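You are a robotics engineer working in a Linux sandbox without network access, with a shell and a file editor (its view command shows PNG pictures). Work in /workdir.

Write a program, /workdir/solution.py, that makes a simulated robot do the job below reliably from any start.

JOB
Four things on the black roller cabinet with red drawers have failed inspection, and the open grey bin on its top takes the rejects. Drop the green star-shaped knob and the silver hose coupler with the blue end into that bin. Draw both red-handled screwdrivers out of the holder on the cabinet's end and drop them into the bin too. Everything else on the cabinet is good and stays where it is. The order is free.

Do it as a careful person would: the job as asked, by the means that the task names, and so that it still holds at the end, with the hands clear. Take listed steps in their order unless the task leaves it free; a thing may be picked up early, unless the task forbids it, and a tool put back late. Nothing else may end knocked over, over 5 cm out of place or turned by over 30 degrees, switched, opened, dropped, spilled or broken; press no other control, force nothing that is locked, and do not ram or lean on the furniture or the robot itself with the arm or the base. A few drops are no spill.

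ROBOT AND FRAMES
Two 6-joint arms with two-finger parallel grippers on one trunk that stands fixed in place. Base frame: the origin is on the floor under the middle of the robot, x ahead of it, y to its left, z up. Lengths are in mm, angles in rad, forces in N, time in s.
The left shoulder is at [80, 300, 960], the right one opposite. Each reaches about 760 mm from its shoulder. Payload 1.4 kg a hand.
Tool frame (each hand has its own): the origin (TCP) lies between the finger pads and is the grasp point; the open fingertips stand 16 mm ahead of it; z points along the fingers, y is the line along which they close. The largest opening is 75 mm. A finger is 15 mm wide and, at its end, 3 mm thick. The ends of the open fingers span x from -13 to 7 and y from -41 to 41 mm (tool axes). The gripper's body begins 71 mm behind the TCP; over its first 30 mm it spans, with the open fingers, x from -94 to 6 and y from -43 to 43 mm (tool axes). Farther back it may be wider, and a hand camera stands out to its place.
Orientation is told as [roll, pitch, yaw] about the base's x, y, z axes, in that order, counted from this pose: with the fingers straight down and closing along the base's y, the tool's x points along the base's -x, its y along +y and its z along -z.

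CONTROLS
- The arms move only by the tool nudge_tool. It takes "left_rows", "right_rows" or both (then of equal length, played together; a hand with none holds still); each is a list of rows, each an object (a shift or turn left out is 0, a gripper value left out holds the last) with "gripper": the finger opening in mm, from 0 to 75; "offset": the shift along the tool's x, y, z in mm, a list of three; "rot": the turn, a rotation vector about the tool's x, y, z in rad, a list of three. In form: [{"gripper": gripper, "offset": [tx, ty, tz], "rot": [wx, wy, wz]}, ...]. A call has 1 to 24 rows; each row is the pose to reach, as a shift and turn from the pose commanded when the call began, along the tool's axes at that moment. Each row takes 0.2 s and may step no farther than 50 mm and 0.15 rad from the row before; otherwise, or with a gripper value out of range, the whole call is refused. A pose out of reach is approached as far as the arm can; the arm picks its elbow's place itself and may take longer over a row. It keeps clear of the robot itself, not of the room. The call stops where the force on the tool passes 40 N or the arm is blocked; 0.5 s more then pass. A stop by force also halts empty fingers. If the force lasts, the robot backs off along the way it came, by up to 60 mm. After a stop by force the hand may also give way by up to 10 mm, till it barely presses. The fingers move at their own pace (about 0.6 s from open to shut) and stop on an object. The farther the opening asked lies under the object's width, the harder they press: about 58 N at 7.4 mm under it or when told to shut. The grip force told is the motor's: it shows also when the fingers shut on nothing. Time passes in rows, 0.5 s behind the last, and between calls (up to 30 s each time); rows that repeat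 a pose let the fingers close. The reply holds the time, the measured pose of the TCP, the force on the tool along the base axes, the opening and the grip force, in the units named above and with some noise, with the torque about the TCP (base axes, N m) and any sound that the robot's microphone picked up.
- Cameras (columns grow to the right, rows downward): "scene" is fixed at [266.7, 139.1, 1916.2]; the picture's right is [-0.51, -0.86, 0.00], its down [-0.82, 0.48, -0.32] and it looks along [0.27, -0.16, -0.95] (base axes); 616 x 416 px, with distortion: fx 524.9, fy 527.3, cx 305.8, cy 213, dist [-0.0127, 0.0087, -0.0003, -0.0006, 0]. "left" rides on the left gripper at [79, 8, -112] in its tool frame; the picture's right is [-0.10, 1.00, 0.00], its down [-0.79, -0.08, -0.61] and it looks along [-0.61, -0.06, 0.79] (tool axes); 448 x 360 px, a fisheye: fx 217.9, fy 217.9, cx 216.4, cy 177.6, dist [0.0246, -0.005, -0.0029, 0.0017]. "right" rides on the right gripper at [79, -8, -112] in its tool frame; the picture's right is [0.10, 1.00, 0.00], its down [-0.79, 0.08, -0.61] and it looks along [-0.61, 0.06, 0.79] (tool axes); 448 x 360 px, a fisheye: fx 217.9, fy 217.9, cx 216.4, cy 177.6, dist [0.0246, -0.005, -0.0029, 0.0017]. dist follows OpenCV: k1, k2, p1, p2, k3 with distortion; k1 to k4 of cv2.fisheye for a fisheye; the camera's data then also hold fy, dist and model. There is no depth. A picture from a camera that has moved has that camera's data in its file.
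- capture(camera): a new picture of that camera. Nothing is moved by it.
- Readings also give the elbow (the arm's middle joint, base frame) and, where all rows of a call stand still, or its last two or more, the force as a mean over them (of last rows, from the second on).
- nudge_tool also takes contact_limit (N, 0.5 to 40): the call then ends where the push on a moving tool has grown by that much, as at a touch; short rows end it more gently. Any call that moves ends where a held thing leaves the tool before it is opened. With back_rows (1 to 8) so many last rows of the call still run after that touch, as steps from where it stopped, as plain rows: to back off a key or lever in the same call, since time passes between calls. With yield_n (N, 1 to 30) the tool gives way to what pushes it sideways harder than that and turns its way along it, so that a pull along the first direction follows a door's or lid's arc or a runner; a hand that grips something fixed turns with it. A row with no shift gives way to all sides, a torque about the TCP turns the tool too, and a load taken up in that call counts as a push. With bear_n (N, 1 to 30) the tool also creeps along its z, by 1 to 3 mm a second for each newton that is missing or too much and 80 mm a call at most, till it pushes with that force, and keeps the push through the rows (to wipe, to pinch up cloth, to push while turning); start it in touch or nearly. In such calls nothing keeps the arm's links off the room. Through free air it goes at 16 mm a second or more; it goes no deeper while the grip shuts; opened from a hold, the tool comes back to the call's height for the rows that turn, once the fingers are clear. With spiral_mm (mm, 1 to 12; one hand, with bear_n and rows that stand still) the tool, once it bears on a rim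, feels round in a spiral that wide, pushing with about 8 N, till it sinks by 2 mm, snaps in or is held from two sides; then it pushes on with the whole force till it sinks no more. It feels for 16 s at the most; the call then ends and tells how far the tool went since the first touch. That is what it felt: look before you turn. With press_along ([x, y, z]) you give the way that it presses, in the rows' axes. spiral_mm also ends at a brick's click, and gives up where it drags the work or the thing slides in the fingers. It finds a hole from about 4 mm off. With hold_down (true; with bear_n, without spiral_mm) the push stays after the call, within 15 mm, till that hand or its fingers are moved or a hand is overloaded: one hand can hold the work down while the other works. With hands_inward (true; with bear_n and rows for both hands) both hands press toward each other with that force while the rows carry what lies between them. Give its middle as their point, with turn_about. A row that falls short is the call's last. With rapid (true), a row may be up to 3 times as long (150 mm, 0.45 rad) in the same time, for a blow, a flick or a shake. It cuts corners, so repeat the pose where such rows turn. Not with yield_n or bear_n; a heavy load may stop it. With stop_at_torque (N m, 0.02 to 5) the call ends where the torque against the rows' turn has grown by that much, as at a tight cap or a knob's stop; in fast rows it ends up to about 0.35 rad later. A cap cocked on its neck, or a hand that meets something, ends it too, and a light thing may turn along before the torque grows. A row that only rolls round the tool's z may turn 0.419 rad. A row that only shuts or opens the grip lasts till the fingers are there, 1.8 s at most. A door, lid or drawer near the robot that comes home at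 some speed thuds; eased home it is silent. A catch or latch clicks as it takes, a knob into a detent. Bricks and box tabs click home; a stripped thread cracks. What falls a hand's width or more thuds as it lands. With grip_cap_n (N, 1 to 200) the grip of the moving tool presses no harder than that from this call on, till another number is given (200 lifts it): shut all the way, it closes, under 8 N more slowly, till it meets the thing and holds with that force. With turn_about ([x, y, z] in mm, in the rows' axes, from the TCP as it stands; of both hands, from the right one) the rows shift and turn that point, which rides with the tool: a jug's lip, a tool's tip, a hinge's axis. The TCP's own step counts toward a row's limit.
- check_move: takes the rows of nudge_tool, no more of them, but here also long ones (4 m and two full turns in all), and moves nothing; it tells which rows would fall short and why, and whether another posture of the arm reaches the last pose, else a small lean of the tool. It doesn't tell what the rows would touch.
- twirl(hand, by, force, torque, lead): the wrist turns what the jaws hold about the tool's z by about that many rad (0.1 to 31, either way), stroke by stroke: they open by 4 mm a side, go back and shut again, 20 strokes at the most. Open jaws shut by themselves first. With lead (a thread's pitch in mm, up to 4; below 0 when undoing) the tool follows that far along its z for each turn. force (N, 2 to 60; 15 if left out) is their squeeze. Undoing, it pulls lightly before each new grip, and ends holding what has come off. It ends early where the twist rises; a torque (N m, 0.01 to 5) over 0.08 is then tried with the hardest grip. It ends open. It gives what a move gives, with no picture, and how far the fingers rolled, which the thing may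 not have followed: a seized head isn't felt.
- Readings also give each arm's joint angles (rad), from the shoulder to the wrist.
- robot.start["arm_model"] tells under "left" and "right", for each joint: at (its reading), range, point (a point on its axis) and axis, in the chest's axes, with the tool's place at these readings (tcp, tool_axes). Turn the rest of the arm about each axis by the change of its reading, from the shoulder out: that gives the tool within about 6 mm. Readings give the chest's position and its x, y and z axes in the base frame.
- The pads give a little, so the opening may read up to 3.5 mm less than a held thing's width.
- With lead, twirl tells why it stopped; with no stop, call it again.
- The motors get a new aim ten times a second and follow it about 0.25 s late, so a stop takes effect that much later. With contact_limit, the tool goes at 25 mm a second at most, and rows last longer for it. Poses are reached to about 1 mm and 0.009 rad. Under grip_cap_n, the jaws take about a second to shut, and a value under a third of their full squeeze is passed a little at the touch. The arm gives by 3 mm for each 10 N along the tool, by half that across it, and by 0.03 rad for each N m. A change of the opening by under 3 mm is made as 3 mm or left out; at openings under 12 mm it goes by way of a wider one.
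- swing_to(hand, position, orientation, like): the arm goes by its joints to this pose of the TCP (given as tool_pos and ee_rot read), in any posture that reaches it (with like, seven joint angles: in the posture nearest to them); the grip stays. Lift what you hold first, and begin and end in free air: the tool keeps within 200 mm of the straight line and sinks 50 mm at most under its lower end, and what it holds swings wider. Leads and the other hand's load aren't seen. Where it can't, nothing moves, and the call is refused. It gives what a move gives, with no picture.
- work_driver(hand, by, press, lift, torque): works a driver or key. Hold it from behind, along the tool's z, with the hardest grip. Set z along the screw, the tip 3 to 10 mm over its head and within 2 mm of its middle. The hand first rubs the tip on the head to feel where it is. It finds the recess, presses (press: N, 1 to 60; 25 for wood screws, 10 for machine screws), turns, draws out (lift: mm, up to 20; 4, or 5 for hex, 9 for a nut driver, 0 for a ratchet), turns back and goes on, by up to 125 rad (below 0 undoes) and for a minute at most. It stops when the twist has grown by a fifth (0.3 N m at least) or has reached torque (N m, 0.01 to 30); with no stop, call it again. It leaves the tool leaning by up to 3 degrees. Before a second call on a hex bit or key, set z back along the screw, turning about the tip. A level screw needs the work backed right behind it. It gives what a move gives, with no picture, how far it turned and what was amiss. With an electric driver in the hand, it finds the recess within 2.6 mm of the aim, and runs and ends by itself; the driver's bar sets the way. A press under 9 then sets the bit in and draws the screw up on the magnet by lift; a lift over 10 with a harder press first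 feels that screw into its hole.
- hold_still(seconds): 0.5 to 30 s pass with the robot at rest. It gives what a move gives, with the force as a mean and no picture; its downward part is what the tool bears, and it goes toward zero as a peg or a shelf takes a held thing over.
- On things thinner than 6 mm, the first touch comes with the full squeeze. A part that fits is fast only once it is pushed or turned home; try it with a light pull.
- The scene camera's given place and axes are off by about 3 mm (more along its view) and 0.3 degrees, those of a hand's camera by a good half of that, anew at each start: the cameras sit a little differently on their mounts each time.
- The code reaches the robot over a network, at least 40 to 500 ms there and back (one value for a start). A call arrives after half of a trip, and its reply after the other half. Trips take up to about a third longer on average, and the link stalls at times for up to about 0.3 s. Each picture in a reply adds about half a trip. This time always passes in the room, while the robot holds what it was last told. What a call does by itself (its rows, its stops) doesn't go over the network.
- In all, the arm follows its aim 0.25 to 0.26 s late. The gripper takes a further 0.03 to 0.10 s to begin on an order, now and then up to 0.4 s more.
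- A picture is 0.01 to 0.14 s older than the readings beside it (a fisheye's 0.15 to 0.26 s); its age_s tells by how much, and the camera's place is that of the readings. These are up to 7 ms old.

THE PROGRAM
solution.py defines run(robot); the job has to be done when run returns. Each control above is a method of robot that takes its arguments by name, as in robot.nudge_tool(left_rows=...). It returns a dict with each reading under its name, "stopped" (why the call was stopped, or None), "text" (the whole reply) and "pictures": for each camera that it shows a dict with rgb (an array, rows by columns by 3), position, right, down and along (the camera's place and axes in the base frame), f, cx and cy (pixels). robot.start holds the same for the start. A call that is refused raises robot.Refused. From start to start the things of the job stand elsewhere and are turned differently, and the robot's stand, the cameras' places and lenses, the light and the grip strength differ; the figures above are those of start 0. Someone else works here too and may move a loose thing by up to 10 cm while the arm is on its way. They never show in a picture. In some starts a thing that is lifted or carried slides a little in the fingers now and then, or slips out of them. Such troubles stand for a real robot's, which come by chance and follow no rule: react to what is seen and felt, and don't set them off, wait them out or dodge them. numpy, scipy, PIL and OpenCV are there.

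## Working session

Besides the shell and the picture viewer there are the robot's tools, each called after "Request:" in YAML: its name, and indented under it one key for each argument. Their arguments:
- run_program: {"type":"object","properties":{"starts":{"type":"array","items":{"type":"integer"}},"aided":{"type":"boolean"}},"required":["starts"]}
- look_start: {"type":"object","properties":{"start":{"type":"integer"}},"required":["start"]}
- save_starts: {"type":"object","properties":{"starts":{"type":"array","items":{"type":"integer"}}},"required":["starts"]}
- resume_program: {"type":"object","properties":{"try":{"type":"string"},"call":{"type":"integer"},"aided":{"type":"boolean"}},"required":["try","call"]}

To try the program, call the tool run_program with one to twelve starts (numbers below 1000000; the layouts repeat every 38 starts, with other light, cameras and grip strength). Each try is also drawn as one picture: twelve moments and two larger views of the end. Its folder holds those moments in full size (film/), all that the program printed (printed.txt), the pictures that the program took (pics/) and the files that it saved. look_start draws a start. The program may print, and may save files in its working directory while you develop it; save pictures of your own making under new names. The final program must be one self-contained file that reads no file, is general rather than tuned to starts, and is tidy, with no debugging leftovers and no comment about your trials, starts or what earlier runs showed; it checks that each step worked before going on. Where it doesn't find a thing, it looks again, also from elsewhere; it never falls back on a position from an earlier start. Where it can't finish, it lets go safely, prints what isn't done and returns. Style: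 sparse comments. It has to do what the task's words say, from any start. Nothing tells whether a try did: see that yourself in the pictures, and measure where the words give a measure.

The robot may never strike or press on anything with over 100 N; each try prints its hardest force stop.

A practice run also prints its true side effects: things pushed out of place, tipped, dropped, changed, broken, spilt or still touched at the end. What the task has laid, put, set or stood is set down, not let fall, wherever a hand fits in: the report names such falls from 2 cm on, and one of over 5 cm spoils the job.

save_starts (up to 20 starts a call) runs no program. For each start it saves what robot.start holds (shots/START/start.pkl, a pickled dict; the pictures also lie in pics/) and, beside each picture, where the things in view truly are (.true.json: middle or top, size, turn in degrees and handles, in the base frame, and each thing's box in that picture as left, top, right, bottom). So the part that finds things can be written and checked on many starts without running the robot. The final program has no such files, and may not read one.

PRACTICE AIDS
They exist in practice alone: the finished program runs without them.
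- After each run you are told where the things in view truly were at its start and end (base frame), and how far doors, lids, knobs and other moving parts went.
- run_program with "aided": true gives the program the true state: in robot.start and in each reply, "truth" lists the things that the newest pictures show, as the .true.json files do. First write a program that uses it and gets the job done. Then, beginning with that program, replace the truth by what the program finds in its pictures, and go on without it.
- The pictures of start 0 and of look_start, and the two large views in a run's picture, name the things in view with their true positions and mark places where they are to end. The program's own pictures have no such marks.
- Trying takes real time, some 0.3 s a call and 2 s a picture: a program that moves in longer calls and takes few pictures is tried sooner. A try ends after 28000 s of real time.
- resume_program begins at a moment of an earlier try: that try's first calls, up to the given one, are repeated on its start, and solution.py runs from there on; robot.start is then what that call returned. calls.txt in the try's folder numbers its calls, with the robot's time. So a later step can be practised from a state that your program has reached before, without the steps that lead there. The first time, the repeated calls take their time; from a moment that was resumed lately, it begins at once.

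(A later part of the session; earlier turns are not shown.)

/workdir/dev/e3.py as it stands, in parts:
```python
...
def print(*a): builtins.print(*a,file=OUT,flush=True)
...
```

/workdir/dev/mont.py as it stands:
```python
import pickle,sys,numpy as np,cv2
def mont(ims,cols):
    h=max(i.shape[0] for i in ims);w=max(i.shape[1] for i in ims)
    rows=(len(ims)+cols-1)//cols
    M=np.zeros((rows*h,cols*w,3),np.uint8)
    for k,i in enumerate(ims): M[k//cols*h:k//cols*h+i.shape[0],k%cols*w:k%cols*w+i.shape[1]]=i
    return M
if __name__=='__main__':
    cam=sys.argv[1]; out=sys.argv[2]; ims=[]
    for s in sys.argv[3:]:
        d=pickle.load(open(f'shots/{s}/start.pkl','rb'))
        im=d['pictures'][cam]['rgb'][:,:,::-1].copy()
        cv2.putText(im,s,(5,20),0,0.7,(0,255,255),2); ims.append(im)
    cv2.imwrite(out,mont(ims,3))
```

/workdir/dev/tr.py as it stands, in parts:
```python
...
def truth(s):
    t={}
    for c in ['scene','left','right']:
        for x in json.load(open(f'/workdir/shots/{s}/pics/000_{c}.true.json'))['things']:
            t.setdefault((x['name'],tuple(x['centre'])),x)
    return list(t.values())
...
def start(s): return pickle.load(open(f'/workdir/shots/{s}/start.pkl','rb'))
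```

```bash
cd /workdir/dev && cat p2.py p4.py
```

```text
# ---------------------------------------------------------------- planning

JOINT_ROOM = 0.06
DRAW_OUT = 152.0


@dataclass
class Reach:
    """A tool pose with the straight way into it, the straight way out and the opening on the way."""
    hand: str
    pos: np.ndarray
    rot: np.ndarray
    entry: np.ndarray
    exit: np.ndarray
    opening: float
    score: float


def line_joints(hand, pos, rot, offset, count):
    steps = np.linspace(0, 1, count)[:, None]
    return solve(hand, pos[..., None, :] + steps * offset[..., None, :], rot[..., None, :, :])


def best_first(bound, exact, wanted, batch=60, batches=25):
    """Indices and scores of the best candidates, given an upper bound on each costly exact score."""
    order = np.argsort(-bound)
    order = order[np.isfinite(bound[order])][:batch * batches]
    found = []
    for start in range(0, len(order), batch):
        chunk = order[start:start + batch]
        if len(found) >= wanted and found[wanted - 1][1] >= bound[chunk[0]]:
            break
        found += [pair for pair in zip(chunk, exact(chunk)) if np.isfinite(pair[1])]
        found.sort(key=lambda pair: -pair[1])
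    return found[:wanted]


def tightness(gap, least, ample):
    """A cost that is zero for an ample gap and infinite below the least one."""
    return np.where(gap < least, np.inf, (np.maximum(ample - gap, 0) / (ample - least)) ** 2)


def grasp_poses(world, thing):
    """Poses that close across the thing's axis, each with its pitch and a cost of its own."""
    spins, pitches, shallows = np.radians(np.arange(0, 360, 6)), np.radians(np.arange(-42, 180, 6)), (0, 6)
    body = thing.rot if thing.kind == "screwdriver" or thing.axis[2] > -0.5 else thing.rot @ turn(0, np.pi)
    upright = body[2, 2] > 0.7
    if thing.kind == "knob":
        spins, pitches, shallows = np.arange(2 * KNOB_POINTS) * np.pi / KNOB_POINTS, np.radians(np.arange(45, 126, 5)), (0,)
    elif thing.kind == "coupler" and upright:
        shallows = (0, 6, 12)
    spin, pitch, shallow = grid(spins, pitches, shallows)
    rot = body @ turn(2, spin + np.pi / 2) @ turn(1, np.pi / 2 + pitch)
    if thing.kind == "knob":
        pos = thing.pos - rot @ [-1, 0, 9]
    elif thing.kind == "coupler" and upright:
        pos = thing.pos - rot @ [-3, 0, 0] + (10 + shallow[:, None]) * UP
    else:
        pos = thing.pos - rot @ [-4, 0, -2] - shallow[:, None] * rot[:, :, 2]
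    cost = 0.8 * shallow
    if world.in_holder(thing):
        return pos, rot, pitch, np.where((pitch > 0.1) & (pitch < 2.2), cost, np.inf)
    tips = np.array([(x, y, 16) for x in (-8, 6) for y in (-38, 38)]) @ inverse(rot) + pos[:, None]
    pos[:, 2] += np.maximum(TRAY_Z + 3.5 - tips[..., 2].min(1), 0)
    cost = cost + 25 * (1 + rot[:, 2, 2]) + 60 * rot[:, 2, 1] ** 2
    return pos, rot, pitch, np.where((rot[:, 2, 2] < -0.4) & (np.abs(rot[:, 2, 1]) < 0.45), cost, np.inf)


def plan_grasps(world, hand, thing, least=4.0):
    """The best grasp for each pitch, best first."""
    pos, rot, pitch, cost = grasp_poses(world, thing)
    holder = world.in_holder(thing)
    opening = min(WIDTH[thing.kind] + (24 if holder else 30), FULL_OPEN)
    entry = -65 * rot[:, :, 2]
    exit_ = np.tile(DRAW_OUT * UP, (len(pos), 1)) if holder else 75 * unit(1.5 * UP - rot[:, :, 2])
    q_in, q_out = line_joints(hand, pos, rot, entry, 5), line_joints(hand, pos, rot, exit_, 4)
    room = np.minimum(joint_room(q_in).min(1), joint_room(q_out).min(1))
    bound = -cost - 8 * tightness(room, JOINT_ROOM, 0.25)
    near = replace(world, floor_slack=12)
    rest = near.without(thing)
    target = World(things=[thing])
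    wide, shut = hand_balls(opening), hand_balls(WIDTH[thing.kind])

    def exact(i):
        gap = np.minimum(rest.clearance(hand, q_in[i], wide).min(1), rest.clearance(hand, q_out[i], shut).min(1))
        gap = np.minimum(gap, target.clearance(hand, q_in[i], wide).min(1) + 5)
        return bound[i] - 30 * tightness(gap, least, 15)

    grasps = []
    for value in np.unique(pitch[np.isfinite(bound)]):
        for i, score in best_first(np.where(pitch == value, bound, -np.inf), exact, 1, batch=12):
            grasps.append(Reach(hand, pos[i], rot[i], entry[i], exit_[i], opening, score))
    return sorted(grasps, key=lambda g: -g.score)


def driver_drops(world, held):
    """Tool poses that hold a screwdriver over a diagonal of the bin, its tip toward a corner."""
    sx, sy, slant, slope, rise, spin = grid((-1, 1), (-1, 1), np.radians([26, 30]), np.radians(np.arange(0, 61, 6)),
                                            (0, 15, 30, 50, 75), np.radians(np.arange(0, 360, 10)))
    flat = np.stack([-sx * np.sin(slant), -sy * np.cos(slant), 0 * sx], -1) @ world.bin.rot.T
    axis = flat * np.cos(slope)[:, None] + np.sin(slope)[:, None] * UP
    tip = world.bin.at(np.stack([sx * (BIN_X - 21), sy * (BIN_Y - 20), BIN_FLOOR + 18 + rise], -1))
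    centre = tip - DRIVER_TIP * axis
    rot = frame_along(axis) @ turn(2, spin) @ held.rot.T
    fall = centre[:, 2] - 30 * axis[:, 2] - BIN_FLOOR - 15
    # A finger under the handle would steer its fall.
    cost = 0.3 * fall + 0.15 * rise + 25 * rot[:, 2, 1] ** 4 + 3 * (sy > 0) + 25 * np.maximum(slope - 0.6, 0)
    return centre - rot @ held.pos, rot, cost


def small_drops(world, hand, held):
    """Tool poses that hold a small thing low in the bin, away from its low front."""
    x, y, rise, tilt, heading, roll = grid((-34, 0, 34), (-50, -10, 30, 70), (0, 12, 25, 40, 60, 80), np.radians([0, 15, 30, 45, 60]),
                                           np.radians([-40, 0, 40]), np.radians(np.arange(-100, 101, 25)))
    centre = world.bin.at(np.stack([x, y, 0 * x], -1))
    outward = np.arctan2(centre[:, 1] - BASE[hand][1], centre[:, 0] - BASE[hand][0])
    rot = turn(2, outward + heading) @ turn(1, np.pi - tilt) @ turn(2, roll + heading)
    balls = held.balls()
    below = (rot[:, 2] @ (balls[:, :3] - held.pos).T - balls[:, 3]).min(1)
    centre[:, 2] = world.bin_level + 9 - below + rise
    cost = 0.4 * rise + 0.04 * (70 - y) + 0.04 * np.abs(x) + 25 * rot[:, 2, 1] ** 2 + 4 * tilt
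    return centre - rot @ held.pos, rot, cost


def plan_drops(world, hand, held, wanted=1, least=6.0):
    """Ways to let go of a thing (given in the tool frame) inside the bin, best first."""
    driver = held.kind == "screwdriver"
    pos, rot, cost = driver_drops(world, held) if driver else small_drops(world, hand, held)
    keep = joint_room(solve(hand, pos, rot)) > JOINT_ROOM
    pos, rot, cost = (np.repeat(a[keep], 2, 0) for a in (pos, rot, cost))
    opening = min(WIDTH[held.kind] + (24 if driver else 18), FULL_OPEN)
    wide, load = hand_balls(opening), held.balls()
    outline = np.r_[hand_balls(opening, fine=False), load]
    lowest = (pos[:, 2:] + rot[:, 2] @ outline[:, :3].T - outline[:, 3]).min(1)
    way = unit(UP - (np.arange(len(pos)) % 2)[:, None] * rot[:, :, 2])
    entry = way * (np.maximum(BIN_TOP + 25 - lowest, 30) / way[:, 2])[:, None]
    q = line_joints(hand, pos, rot, entry, 6)
    bound = -cost - 8 * tightness(joint_room(q).min(1), JOINT_ROOM, 0.25)
    empty = replace(world, bin_level=BIN_FLOOR)

    def exact(i):
        score = np.full(len(i), -np.inf)
        fits = world.clearance(hand, q[i, 0], wide) >= least
        i = i[fits]
        gap = np.minimum(world.clearance(hand, q[i], wide), empty.clearance(hand, q[i], load) + 3).min(1)
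        score[fits] = bound[i] - 25 * tightness(gap, least, 18)
        return score

    return [Reach(hand, pos[i], rot[i], entry[i], entry[i], opening, score)
            for i, score in best_first(bound, exact, wanted, batches=60)]


def plan_transfers(world, thing, least=4.0):
    """Grasps of either hand that leave a good way to let go in the bin, best first."""
    ranked = []
    for hand in HANDS:
        grasps = plan_grasps(world, hand, thing, least)
        for grasp in grasps[:12 if thing.kind == "screwdriver" else 2]:
            drops = plan_drops(world.without(thing), hand, thing.seen_from(grasp.pos, grasp.rot))
            if drops:
                ranked.append((grasp.score + drops[0].score, grasp, drops[0]))
    return sorted(ranked, key=lambda entry: -entry[0])


def plan_path(world, hand, start, goal, opening, held=None):
    """A smooth, clear path of joint angles, or None. A held thing is kept over the tray where it can be."""
    load = held.balls() if held else np.zeros((0, 4))
    coarse, fine = np.r_[hand_balls(opening, fine=False), load], np.r_[hand_balls(opening), load]
    least = min(12.0, world.clearance(hand, np.array([start, goal]), fine).min() - 2)
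    rng = np.random.default_rng(0)

    def paths(bends, count):
        t = np.linspace(0, 1, count)[:, None]
        return start + t * (goal - start) + np.sin(np.pi * t * [1, 2, 3]) @ bends

    def cost(q):
        centres, radii = arm_balls(hand, q, coarse)
        gap = (world.distance(centres) - radii).min(-1)
        lowest = (centres[..., 2] - radii).min(-1)
        pos, rot, _ = forward(hand, q)
        step = np.linalg.norm(np.diff(pos, axis=1), axis=-1) + 150 * np.linalg.norm(np.diff(q, axis=1), axis=-1)
        price = 1 + (np.maximum(40 - gap, 0) / 12) ** 2 + np.maximum(BIN_TOP + 25 - lowest, 0) / 40
        if held:
            carried = pos + rot @ held.pos
            price += np.maximum(world.off_tray(carried) + 50, 0) / 12 + np.maximum(lowest - BIN_TOP - 60, 0) / 80
        price += np.maximum(least + 4 - gap, 0) * 20 + np.maximum(0.05 - joint_room(q), 0) * 400
        return ((price[:, 1:] + price[:, :-1]) / 2 * (step + step.mean(1, keepdims=True)) / 2).sum(1)

    for width in (1.0, 1.0, 2.0, 3.0):
        best, mean = np.zeros((3, 6)), np.zeros((3, 6))
        spread = width * np.outer([1, 0.5, 0.25], [0.15, 0.2, 0.2, 0.25, 0.25, 0.25])
        for _ in range(9):
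            bends = np.concatenate([[best, mean], mean + spread * rng.standard_normal((90, 3, 6))])
            elite = bends[np.argsort(cost(paths(bends, 24)))[:12]]
            best, mean, spread = elite[0], elite.mean(0), 0.3 * spread + 0.7 * elite.std(0)
        q = paths(best, 120)
        in_range = joint_room(q).min() >= min(0, joint_room(start) - 0.02)
        if in_range and world.clearance(hand, q, fine).min() >= least:
            return q
    return None


def plan_views(world, hand, target, distance, lean, start):
    """Joint angles from which the hand's camera sees the target past its fingertips, best first.

    lean is the wished direction from the target to the camera.
    """
    heading, height, scale, off, roll = grid(np.radians(np.arange(0, 360, 20)), np.radians([30, 42, 54, 66, 78, 89]),
                                             (0.85, 1, 1.2), (0.2, 0.35), np.radians(np.arange(0, 360, 20)))
    back = np.stack([np.cos(heading) * np.cos(height), np.sin(heading) * np.cos(height), np.sin(height)], -1)
    rot = frame_along(-back) @ turn(2, roll) @ turn(1, off)
    q = solve(hand, target + (distance * scale)[:, None] * back - rot @ CAMERA, rot)
    bound = (-20 * np.arccos(np.clip(back @ unit(lean), -1, 1)) - 15 * np.abs(scale - 1)
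             - 1.5 * np.linalg.norm(q - start, axis=-1) - 3 * tightness(joint_room(q), JOINT_ROOM, 0.25))
    balls = hand_balls(FULL_OPEN, fine=False)

    def exact(i):
        centres, radii = arm_balls(hand, q[i], balls)
        gap = np.minimum(world.distance(centres), centres[..., 2] - BIN_TOP) - radii
        return bound[i] - 8 * tightness(gap.min(-1), 25, 50)

    return [q[i] for i, _ in best_first(bound, exact, 3)]


# ---------------------------------------------------------------- moving


class Rig:
    """The robot's controls, with moves given in the base frame."""

    def __init__(self, robot):
        self.robot = robot
        self.readings = dict(robot.start)
        self.aim = {hand: self.pose(hand) for hand in HANDS}

    def pose(self, hand):
        rot = Rotation.from_euler("xyz", self.readings[hand + "_ee_rot"]).as_matrix() @ FINGERS_DOWN
        return np.array(self.readings[hand + "_tool_pos"], float), rot

    def joints(self, hand):
        return solve(hand, *self.pose(hand))

    def opening(self, hand):
        return self.readings[hand + "_opening"]

    def send(self, hand, poses, opening=None, **options):
        """Play poses as the rows of one call; True if nothing stopped it."""
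        pos0, rot0 = self.aim[hand]
        rows = [{"offset": ((pos - pos0) @ rot0).tolist(), "rot": Rotation.from_matrix(rot0.T @ rot).as_rotvec().tolist()}
                for pos, rot in poses]
        if opening is not None:
            rows[0]["gripper"] = float(opening)
        reply = self.robot.nudge_tool(**{hand + "_rows": rows}, **options)
        self.readings.update(reply)
        (pos, rot), (aim_pos, aim_rot) = self.pose(hand), poses[-1]
        lost = reply["stopped"] or np.linalg.norm(pos - aim_pos) > 15 or angle_between(rot, aim_rot) > 0.06
        self.aim[hand] = (pos, rot) if lost else (aim_pos, aim_rot)
        return not reply["stopped"]

    def glide(self, hand, pos, rot, step, opening=None, **options):
        """Follow densely given poses, easing in and out, by about step mm a row."""
        effort = np.maximum(np.linalg.norm(np.diff(pos, axis=0), axis=1) / step, angle_between(rot[1:], rot[:-1]) / 0.11)
        effort = np.r_[0, np.cumsum(effort + 1e-6)]
        calls = int(effort[-1] / 21) + 1
        share = effort[-1] / calls
        count = int(np.ceil(share)) + (2 if share > 2 else 0)
        pace = np.minimum(np.minimum(np.arange(count), np.arange(count)[::-1]) + 1, 3)
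        for call in range(calls):
            marks = np.interp(share * (call + np.cumsum(pace) / pace.sum()), effort, np.arange(len(pos)))
            if not self.send(hand, [(pos[i], rot[i]) for i in np.rint(marks).astype(int)], opening, **options):
                return False
        return True

    def follow(self, hand, path, opening=None, step=34):
        """Go along a path of joint angles."""
        t = np.linspace(0, len(path) - 1, 1500)
        pos, rot, _ = forward(hand, np.stack([np.interp(t, np.arange(len(path)), column) for column in path.T], -1))
        return self.glide(hand, pos, rot, step, opening)

    def line(self, hand, pos, rot, step, opening=None, **options):
        """Go straight to a pose, making up for what the arm now lags behind its aim."""
        (now_pos, now_rot), (aim_pos, aim_rot) = self.pose(hand), self.aim[hand]
        t = np.linspace(0, 1, 300)[:, None]
        turning = Rotation.from_rotvec(t * Rotation.from_matrix(rot @ now_rot.T).as_rotvec()).as_matrix()
        return self.glide(hand, aim_pos + t * (pos - now_pos), turning @ aim_rot, step, opening, **options)

    def settle(self, hand, pos, rot, within, **options):
        for _ in range(3):
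            now_pos, now_rot = self.pose(hand)
            if np.linalg.norm(now_pos - pos) < within and angle_between(now_rot, rot) < 0.015:
                break
            if not self.line(hand, pos, rot, 6, **options):
                return False
        return True

    def grip(self, hand, opening):
        self.send(hand, [self.aim[hand]] * 4, opening)
        return self.opening(hand)
```

```bash
cd /workdir/dev && cat e3.py lib0.py tr.py t_plan.py show.py
```

```text
import pickle,builtins
OUT=open('trace.txt','w')
def print(*a): builtins.print(*a,file=OUT,flush=True)
MOVES=[]
_send=Rig.send
def send(self,hand,poses,opening=None,**o):
    a0=self.aim[hand];m0=self.pose(hand);r=_send(self,hand,poses,opening,**o);MOVES.append((hand,a0,m0,poses,self.pose(hand),self.readings[hand+'_joint angles'],self.readings[hand+'_wrist_force'],r,o,self.aim[hand]));return r
Rig.send=send
PARK={'left':np.array([0.55,-0.45,1.75,1.0,0,0]),'right':np.array([-0.55,-0.45,1.75,1.0,0,0])}
class Spy:
    def __init__(s,robot): s.r=robot;s.start=robot.start;s.Refused=robot.Refused;s.log=[];s.n=0;s.state=dict(robot.start)
    def __getattr__(s,name):
        def f(**kw):
            r=getattr(s.r,name)(**kw);s.n+=1;s.state.update(r)
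            if name=='capture': s.log.append((s.n,kw['camera'],r['pictures'][kw['camera']],{k:v for k,v in s.state.items() if k not in('pictures','arm_model')}))
            elif name=='nudge_tool':
                h='left' if 'left_rows' in kw else 'right';extra=[l for l in r['text'].split('\n') if not l.startswith(('left','right','chest','clock'))]
                print(f"  #{s.n} {r['clock']} {h[0]} n{len(kw[h+'_rows'])} {r[h+'_tool_pos']} F{r[h+'_wrist_force']} op{r[h+'_opening']} g{r[h+'_finger_force']}",r['stopped'] or '',*extra)
            return r
        return f
def run(robot):
    spy=Spy(robot)
    try: go(spy)
    finally: pickle.dump(spy.log,open('log.pkl','wb'));pickle.dump(MOVES,open('moves.pkl','wb'))
def go(robot):
    rig=Rig(robot)
    def shot(c):
        r=robot.capture(camera=c);rig.readings.update(r);return r['truth']
    def T(tr,n):
        tr=tr['things'] if isinstance(tr,dict) else tr
        return [x for x in tr if x['name']==n]
    for h in HANDS:
        p,R=rig.pose(h);rig.line(h,p+90*UP,R,25)
        rig.follow(h,np.linspace(rig.joints(h),PARK[h],50))
    tr=shot('scene')
    sd=np.array([x['centre'][:2] for x in T(tr,'screwdriver')]);o=sd.mean(0)
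    a=0 if abs(sd[0,0]-sd[1,0])<3 else -np.pi/4
    c=turn(2,a)@[18,-111,0]+[*o,0]
    w=World(on_tray('cabinet',c[0],c[1],a),None,111.);w.clutter=[(355,500,-185,35,962),(500,752,-237,237,1040)]
    def update(tr):
        w.things=[]
        for x in T(tr,'order bin'): w.bin=on_tray('bin',*x['centre'][:2],np.radians(x['yaw']))
        for n,k in (('screwdriver','screwdriver'),('star knob','knob'),('quick coupler','coupler')):
            for x in T(tr,n):
                print(n,x['centre'],x['yaw'],x['tilt'],x['foot_top_z'],'off_bin',round(float(w.off_bin(np.array(x['centre'])))))
                if w.off_bin(np.array(x['centre']))>0 and (k!='screwdriver' or x['tilt']>80):
                    w.things.append(Thing(k,np.array(x['centre'])+(75*UP if k=='screwdriver' else 0),turn(2,np.radians(x['yaw']))))
    update(tr)
    def travel(h,goal,op,held=None):
        w.idle_arm=(other(h),rig.joints(other(h)))
        q=plan_path(w,h,rig.joints(h),goal,op,held)
        assert q is not None
        return rig.follow(h,q,None if held else op)
    mid=np.mean([t.pos for t in w.things]+[w.bin.pos]*2,0);mid[2]=930
    for h in HANDS:
        w.idle_arm=(other(h),rig.joints(other(h)))
        travel(h,plan_views(w,h,mid,340,UP,rig.joints(h))[0],75);shot(h);travel(h,PARK[h],75)
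    for n in range(7):
        kinds=['screwdriver'] if any(t.kind=='screwdriver' for t in w.things) else ['knob','coupler']
        w.idle_arm=None
        R=[(r[0],t) for t in w.things if t.kind in kinds for r in [plan_transfers(w,t)] if r]
        if not R: break
        (sc,g,d),t=max(R,key=lambda x:x[0][0]);h=g.hand;print('==',t.kind,h,g.score,d.score,g.pos.round(),g.rot[:,2].round(2))
        travel(h,solve(h,g.pos+g.entry,g.rot),g.opening);tr=shot(h)
        name={'knob':'star knob','coupler':'quick coupler'}.get(t.kind,t.kind)
        if min([np.linalg.norm(x['centre'][:2]-t.pos[:2]) for x in T(tr,name)]+[99])>5:
            print('MOVED');shot('scene');travel(h,PARK[h],75);update(shot('scene'));continue
        rig.line(h,g.pos+g.entry*.6,g.rot,10);rig.line(h,g.pos+g.entry*.25,g.rot,8,contact_limit=25);rig.line(h,g.pos,g.rot,5,contact_limit=25)
        rig.settle(h,g.pos,g.rot,1.5,contact_limit=25);shot(h)
        print('grip',rig.grip(h,0));shot(h)
        held=t.seen_from(*rig.pose(h));w.things.remove(t)
        rig.line(h,g.pos+g.exit*.25,g.rot,8);rig.line(h,g.pos+g.exit,g.rot,20)
        shot(h);update(shot('scene'));w.things=[x for x in w.things if np.linalg.norm(x.pos[:2]-rig.pose(h)[0][:2])>25 and x.pos[2]<1000]
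        d=plan_drops(w,h,held)[0]
        if travel(h,solve(h,d.pos+d.entry,d.rot),rig.opening(h),held):
            shot(h);shot(other(h));shot('scene')
            rig.line(h,d.pos+d.entry*.35,d.rot,15);rig.line(h,d.pos,d.rot,8,contact_limit=25);shot(h);shot('scene')
            print('planned',held.moved(d.pos,d.rot).at([0,0,-75 if t.kind=='screwdriver' else 0]).round(),[x['centre'] for x in T(rig.readings['truth'],{'knob':'star knob','coupler':'quick coupler'}.get(t.kind,t.kind))])
            rig.grip(h,d.opening);shot(h);rig.line(h,d.pos+d.exit,d.rot,15)
        travel(h,PARK[h],75);w.bin_level=BIN_FLOOR+31
        update(shot('scene'))
import numpy as np, cv2, pickle
from scipy.spatial.transform import Rotation as Rot

def rx(a):
    a=np.asarray(a,float);c,s,o,z=np.cos(a),np.sin(a),np.ones_like(a),np.zeros_like(a)
    return np.stack([o,z,z,z,c,-s,z,s,c],-1).reshape(a.shape+(3,3))
def ry(a):
    a=np.asarray(a,float);c,s,o,z=np.cos(a),np.sin(a),np.ones_like(a),np.zeros_like(a)
    return np.stack([c,z,s,z,o,z,-s,z,c],-1).reshape(a.shape+(3,3))
def rz(a):
    a=np.asarray(a,float);c,s,o,z=np.cos(a),np.sin(a),np.ones_like(a),np.zeros_like(a)
    return np.stack([c,-s,z,s,c,z,z,z,o],-1).reshape(a.shape+(3,3))
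DOWN=np.diag([-1.,1,-1])
BASE={'left':np.array([60.,300,960]),'right':np.array([60.,-300,960])}
L1,L2,BEND,L3=264.,252.2,0.2404,74.1
TOOL=np.array([44.,0,166.2])
LO=np.array([-2.5,-1.536,0.26,-1.536,-1.536,-2.059]);HI=np.array([2.5,2.059,3.054,1.536,1.536,2.059])
def fk(hand,q):
    q=np.asarray(q,float);Z=rz(q[...,0])
    def d(t): return np.einsum('...ij,...j->...i',Z,np.stack([np.sin(t),0*t,np.cos(t)],-1))
    sh=BASE[hand]+20*Z[...,0]
    el=sh+L1*d(q[...,1]);wr=el+L2*d(q[...,1]+q[...,2]-BEND);th=q[...,1]+q[...,2]+q[...,3]
    w=wr+L3*d(th);R=Z@ry(th)@rx(q[...,4])@rz(q[...,5])
    return w+R@TOOL,R,(sh,el,wr,w)
def ik(hand,p,R):
    w=p-R@TOOL-BASE[hand];psi=np.arctan2(w[...,1],w[...,0])
    M=rz(-psi)@R
    b=-np.arcsin(np.clip(M[...,1,2],-1,1));g=np.arctan2(M[...,1,0],M[...,1,1]);th=np.arctan2(M[...,0,2],M[...,2,2])
    th=np.where(th<-1.0,th+2*np.pi,th)
    r=np.hypot(w[...,0],w[...,1])-20-L3*np.sin(th);z=w[...,2]-L3*np.cos(th)
    c=(r*r+z*z-L1*L1-L2*L2)/(2*L1*L2);e=np.arccos(np.clip(c,-1,1))
    q2=np.arctan2(r,z)-np.arctan2(L2*np.sin(e),L1+L2*np.cos(e));q3=e+BEND
    q=np.stack([psi,q2,q3,th-q2-q3,b,g],-1)
    return q,np.minimum(q-LO,HI-q).min(-1)
def joints(hand,r):
    j=r[hand+'_joint angles'];s=-1 if hand=='left' else 1
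    return np.array([s*j[0],j[1],j[3],j[4],s*(j[5]-np.pi/2),s*j[6]])
def pose(hand,r):
    return np.array(r[hand+'_tool_pos'],float),Rot.from_euler('xyz',r[hand+'_ee_rot']).as_matrix()@DOWN
def frame(z,y):
    z=np.array(z,float);z/=np.linalg.norm(z);y=np.array(y,float);y=y-z*(y@z);y/=np.linalg.norm(y)
    return np.stack([np.cross(y,z),y,z],1)
def project(c,P):
    P=np.asarray(P,float)-c['position'];x,y,z=P@c['right'],P@c['down'],P@c['along'];k=c['dist']
    if c['model']=='fisheye':
        r=np.hypot(x,y)+1e-9;t=np.arctan2(r,z);t2=t*t;s=t*(1+t2*(k[0]+t2*(k[1]+t2*(k[2]+t2*k[3]))))/r;u,v=x*s,y*s
    else:
        x,y=x/z,y/z;r=x*x+y*y;s=1+r*(k[0]+r*(k[1]+r*k[4]));u=x*s+2*k[2]*x*y+k[3]*(r+2*x*x);v=y*s+k[2]*(r+2*y*y)+2*k[3]*x*y
    return np.stack([c['cx']+c['f']*u,c['cy']+c['fy']*v],-1)
def ray(c,uv):
    uv=np.asarray(uv,float);sh=uv.shape[:-1];K=np.array([[c['f'],0,c['cx']],[0,c['fy'],c['cy']],[0,0,1]]);k=np.asarray(c['dist'],float)
    if c['model']=='fisheye':
        n=(uv.reshape(-1,2)-[c['cx'],c['cy']])/[c['f'],c['fy']];r=np.linalg.norm(n,axis=1)+1e-9;t=r.copy()
        for _ in range(6): t2=t*t;t=r/(1+t2*(k[0]+t2*(k[1]+t2*(k[2]+t2*k[3]))))
        d=np.c_[n*(np.sin(t)/r)[:,None],np.cos(t)]
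    else:
        n=cv2.undistortPoints(uv.reshape(-1,1,2),K,k).reshape(-1,2);d=np.c_[n,np.ones(len(n))]
    d=d@np.array([c['right'],c['down'],c['along']]);d/=np.linalg.norm(d,axis=1)[:,None]
    return d.reshape(sh+(3,))
def onz(c,uv,z):
    d=ray(c,uv);return c['position']+d*((z-c['position'][2])/d[...,2])[...,None]
class Bot:
    def __init__(s,robot): s.r=robot;s.last=robot.start;s.log=[]
    def note(s,r):
        s.last={**s.last,**r};return r
    def follow(s,hand,P,R,grip=None,**kw):
        P=list(P);R=list(R);r=None
        while P:
            p0,R0=pose(hand,s.last)
            rows=[dict(offset=(R0.T@(p-p0)).tolist(),rot=Rot.from_matrix(R0.T@q).as_rotvec().tolist(),**({} if grip is None else {'gripper':grip})) for p,q in zip(P[:24],R[:24])]
            r=s.note(s.r.nudge_tool(**{hand+'_rows':rows},**kw));P=P[24:];R=R[24:]
            if r['stopped']: print('STOP',r['stopped']);break
        return r
    def line(s,hand,p,R=None,step=40,**kw):
        p0,R0=pose(hand,s.last);R=R0 if R is None else R;p=np.array(p,float)
        v=Rot.from_matrix(R0.T@R).as_rotvec();n=int(max(np.linalg.norm(p-p0)/step,np.linalg.norm(v)/0.12))+1
        t=np.arange(1,n+1)/n
        return s.follow(hand,p0+t[:,None]*(p-p0),R0@Rot.from_rotvec(t[:,None]*v).as_matrix(),**kw)
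    def jmove(s,hand,p,R,**kw):
        q0,_=ik(hand,*pose(hand,s.last));q1,m=ik(hand,np.array(p,float),R);assert m>0,(q1,m)
        for n in range(1,200):
            P,RR,_=fk(hand,q0+np.arange(n+1)[:,None]/n*(q1-q0))
            if np.linalg.norm(np.diff(P,axis=0),axis=1).max()<40 and Rot.from_matrix(RR[:-1].transpose(0,2,1)@RR[1:]).magnitude().max()<0.12: break
        r=s.follow(hand,P[1:],RR[1:],**kw)
        pp,R2=pose(hand,s.last);print(hand,'err',np.round(pp-p,1),np.round(Rot.from_matrix(R.T@R2).as_rotvec(),3),'dq',np.round(joints(hand,s.last)-q1,3))
        return r
    def shot(s,cam,tag=''):
        r=s.note(s.r.capture(camera=cam));s.log.append((tag,cam,r['pictures'][cam],{k:v for k,v in s.last.items() if k not in('pictures','arm_model')}));return r['pictures'][cam]
    def save(s): pickle.dump(s.log,open('log.pkl','wb'))
CAM=np.array([79.,0,-112]);ALONG=np.array([-.61,0,.79])
def look(hand,cam,target):
    cam=np.array(cam,float);a=np.array(target,float)-cam;a/=np.linalg.norm(a);best=None
    for t in np.arange(0,6.28,0.05):
        F=frame(a,[0.01,1,0.013])@rz(t);R=F@frame(ALONG,[0,1,0]).T;p=cam-R@CAM;q,m=ik(hand,p,R)
        sc=min(m,0.2)*1000+min(p[2],1100)*0.5
        if best is None or sc>best[0]: best=(sc,p,R,m)
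    return best[1:]
import json,pickle,numpy as np
def truth(s):
    t={}
    for c in ['scene','left','right']:
        for x in json.load(open(f'/workdir/shots/{s}/pics/000_{c}.true.json'))['things']:
            t.setdefault((x['name'],tuple(x['centre'])),x)
    return list(t.values())
def get(s,name): return [x for x in truth(s) if x['name']==name]
def start(s): return pickle.load(open(f'/workdir/shots/{s}/start.pkl','rb'))
import time,sys
exec(open('p1.py').read()+open('p2.py').read())
from tr import truth,get,start
def true_world(s):
    sd=np.array([x['centre'][:2] for x in get(s,'screwdriver')]);o=sd.mean(0)
    a=0 if abs(sd[0,0]-sd[1,0])<3 else -np.pi/4
    c=turn(2,a)@[18,-111,0]+[*o,0];b=get(s,'order bin')[0];k=get(s,'star knob')[0];cp=get(s,'quick coupler')[0]
    w=World(on_tray('cabinet',c[0],c[1],a),on_tray('bin',*b['centre'][:2],np.radians(b['yaw'])),111.)
    w.clutter=[(355,500,-185,35,962),(500,752,-237,237,1040)]
    w.things=[Thing('screwdriver',np.array([*p,985.]),np.eye(3)) for p in sd]+[Thing('knob',np.array(k['centre']),turn(2,np.radians(k['yaw']))),Thing('coupler',np.array(cp['centre']),np.eye(3))]
    return w
def desc(w,t,r):
    sc,g,d=r;held=t.seen_from(g.pos,g.rot);at=held.moved(d.pos,d.rot)
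    return f"{g.hand[0]} g{g.score:.0f} d{d.score:.0f} pit{np.degrees(np.arcsin(-g.rot[2,2])):.0f} z{at.pos[2]:.0f}"+(f" sl{np.degrees(np.arcsin(at.axis[2])):.0f} tip{at.at([0,0,-185])[2]:.0f} yz{abs(d.rot[2,1]):.1f}" if t.kind=='screwdriver' else '')
if __name__=='__main__':
  for s in (list(map(int,sys.argv[1:])) or range(38)):
    w=true_world(s);t0=time.time();out=[]
    for kinds in (['screwdriver'],['screwdriver'],['coupler','knob'],['coupler','knob']):
        R=[(r[0],t) for t in w.things if t.kind in kinds for r in [plan_transfers(w,t)] if r]
        if not R: out.append('NONE');continue
        r,t=max(R,key=lambda x:x[0][0]);out.append(t.kind[0].upper()+' '+desc(w,t,r));w=w.without(t);w.bin_level=BIN_FLOOR+31
    print(s,' | '.join(out),f'{time.time()-t0:.0f}s',flush=True)
import pickle,cv2,sys
from mont import mont
L=pickle.load(open(f'../runs/{sys.argv[1]}/log.pkl','rb'))
if len(sys.argv)==2: print([(k,c[0]) for k,c,p,r in L]);sys.exit()
ims=[]
for k,c,p,r in L:
    if str(k) in sys.argv[2:]:
        im=p['rgb'][:,:,::-1].copy()
        if c=='scene': im=cv2.resize(im,(448,302),interpolation=cv2.INTER_AREA)
        cv2.putText(im,f'{k} {c}',(5,20),0,.6,(0,255,255),2);ims.append(im)
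cv2.imwrite('../view/a.png',mont(ims,4))
```

```bash
cd /workdir/dev && cat mont.py && ls ../runs ../runs/006_start27 && python3 show.py 006_start27 && python3 -c "
from tr import *
s=start(0);print(s['pictures']['scene'].keys());print({k:v for k,v in s['pictures']['left'].items() if k!='rgb'});print(truth(0))
import cv2,numpy as np
from mont import mont
ims=[start(s)['pictures']['scene']['rgb'][:,:,::-1].copy() for s in (0,4,12,16,21,27)]
cv2.imwrite('../view/a.png',mont(ims,3))
"
```

```text
import pickle,sys,numpy as np,cv2
def mont(ims,cols):
    h=max(i.shape[0] for i in ims);w=max(i.shape[1] for i in ims)
    rows=(len(ims)+cols-1)//cols
    M=np.zeros((rows*h,cols*w,3),np.uint8)
    for k,i in enumerate(ims): M[k//cols*h:k//cols*h+i.shape[0],k%cols*w:k%cols*w+i.shape[1]]=i
    return M
if __name__=='__main__':
    cam=sys.argv[1]; out=sys.argv[2]; ims=[]
    for s in sys.argv[3:]:
        d=pickle.load(open(f'shots/{s}/start.pkl','rb'))
        im=d['pictures'][cam]['rgb'][:,:,::-1].copy()
        cv2.putText(im,s,(5,20),0,0.7,(0,255,255),2); ims.append(im)
    cv2.imwrite(out,mont(ims,3))
../runs:
003_start0
004_start0
005_start0
006_start16
006_start21
006_start27
006_start4
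006_start5
006_start9

../runs/006_start27:
calls.txt
film
film.png
log.pkl
moves.pkl
pics
printed.txt
solution.py
trace.txt
[(5, 's'), (7, 'l'), (10, 'r'), (13, 'l'), (17, 'l'), (19, 'l'), (22, 'l'), (23, 's'), (26, 'l'), (27, 'r'), (28, 's'), (31, 'l'), (32, 's'), (34, 'l'), (38, 's'), (40, 'l'), (47, 'l'), (49, 'l'), (52, 'l'), (53, 's'), (55, 'l'), (56, 'r'), (57, 's'), (60, 'l'), (61, 's'), (63, 'l'), (66, 's'), (68, 'r'), (75, 'r'), (77, 'r'), (80, 'r'), (81, 's'), (84, 's'), (86, 'r'), (93, 'r'), (95, 'r'), (98, 'r'), (99, 's'), (101, 'r'), (102, 'l'), (103, 's'), (106, 'r'), (107, 's'), (109, 'r'), (112, 's'), (114, 'l'), (121, 'l'), (123, 'l'), (126, 'l'), (127, 's'), (129, 'l'), (130, 'r'), (131, 's'), (134, 'l'), (135, 's'), (137, 'l'), (140, 's')]
dict_keys(['position', 'right', 'down', 'along', 'f', 'cx', 'cy', 'fy', 'dist', 'model', 'age_s', 'rgb'])
{'position': array([318.4, 310.3, 998. ]), 'right': array([0.0964, 0.9953, 0.0061]), 'down': array([ 0.7866, -0.0799,  0.6122]), 'along': array([ 0.6099, -0.0543, -0.7906]), 'f': 217.9, 'cx': 216.4, 'cy': 177.6, 'fy': 217.9, 'dist': array([ 0.0246, -0.005 , -0.0029,  0.0017]), 'model': 'fisheye', 'age_s': 0.198}
[{'name': 'quick coupler', 'centre': [461.0, 11.0, 932.0], 'size': [35.0, 35.0, 64.0], 'yaw': -16.0, 'tilt': 0, 'foot_top_z': [900.0, 964.0], 'box': [303, 248, 321, 273]}, {'name': 'order bin', 'centre': [641.0, -50.0, 950.0], 'size': [150.0, 230.0, 100.0], 'yaw': -43.0, 'tilt': 0, 'foot_top_z': [900.0, 1000.0], 'box': [223, 110, 356, 223]}, {'name': 'star knob', 'centre': [535.0, 72.0, 910.0], 'size': [53.0, 55.0, 20.0], 'yaw': -99.0, 'tilt': 0, 'foot_top_z': [900.0, 920.0], 'box': [253, 234, 281, 262]}, {'name': 'screwdriver', 'centre': [565.0, 210.0, 910.0], 'size': [220.0, 31.0, 31.0], 'yaw': 153.0,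 'tilt': 90, 'foot_top_z': [800.0, 1020.0], 'box': [177, 250, 203, 276]}, {'name': 'screwdriver', 'centre': [590.0, 235.0, 910.0], 'size': [220.0, 31.0, 31.0], 'yaw': 153.0, 'tilt': 90, 'foot_top_z': [800.0, 1020.0], 'box': [158, 246, 184, 272]}, {'name': 'impact socket', 'centre': [516.0, -71.0, 813.0], 'size': [23.0, 23.0, 40.0], 'yaw': 45.0, 'tilt': 0, 'foot_top_z': [793.0, 833.0]}, {'name': 'impact socket', 'centre': [481.0, -35.0, 813.0], 'size': [19.0, 19.0, 40.0], 'yaw': 45.0, 'tilt': 0, 'foot_top_z': [793.0, 833.0]}, {'name': 'top cabinet drawer', 'centre': [709.0, -203.0, 810.0], 'handles': [[584.0, -328.0, 826.0]], 'moves': 'slides', 'axis': [-0.71, -0.71, 0.0], 'now': 0.0, 'shut_open': [0.0, 360.0], 'box': [381, 73, 429, 236]}, {'name': 'bearing flange', 'centre': [742.0, -269.0, 930.0], 'size': [119.0, 119.0, 60.0], 'yaw': 45.0, 'tilt': 0, 'foot_top_z': [900.0, 960.0], 'box': [327, 67, 384, 118]}, {'name': 'fifth cabinet drawer', 'centre': [710.0, -202.0, 730.0], 'handles': [[584.0, -328.0, 745.0]], 'moves': 'slides', 'axis': [-0.71, -0.71, 0.0], 'now': 0.0, 'shut_open': [0.0, 360.0], 'box': [379, 92, 420, 246]}, {'name': 'fourth cabinet drawer', 'centre': [710.0, -202.0, 650.0], 'handles': [[584.0, -328.0, 665.0]], 'moves': 'slides', 'axis': [-0.71, -0.71, 0.0], 'now': 0.0, 'shut_open': [0.0, 360.0], 'box': [350, 109, 414, 309]}, {'name': 'shop rag', 'centre': [793.0, -191.0, 912.0], 'corners': [[725.0, -170.0, 930.0], [710.0, -220.0, 936.0], [877.0, -219.0, 901.0], [838.0, -143.0, 901.0]], 'top_z': 943.0, 'own_corners': [[877.0, -219.0, 901.0], [821.0, -136.0, 901.0], [710.0, -220.0, 936.0], [799.0, -143.0, 906.0]], 'lies_open': 0.44, 'box': [284, 59, 345, 116]}, {'name': 'push rod', 'centre': [825.0, -331.0, 904.0], 'size': [180.0, 9.0, 10.0], 'yaw': 60.0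, 'tilt': 30, 'foot_top_z': [898.0, 911.0], 'box': [319, 50, 398, 56]}]
```

View /workdir/view/a.png

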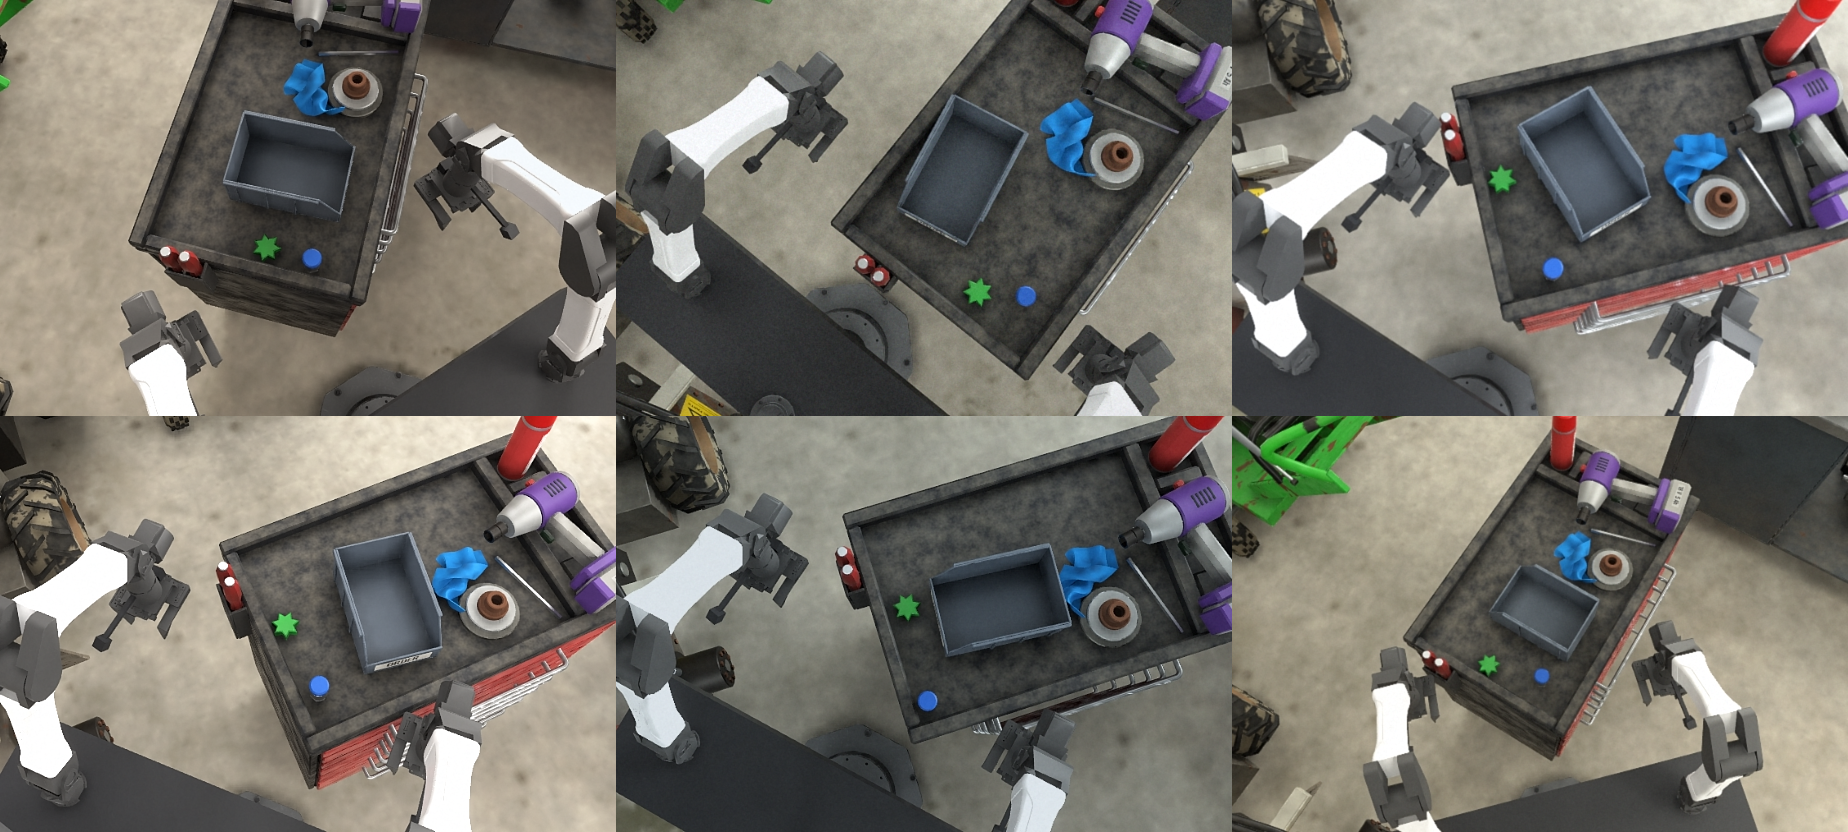

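```bash
cd /workdir/dev && python3 show.py 006_start27 7 10 13 17 19 22 26 34 68 75 80 84 86 101 114 140
```

```text
(no output)
```

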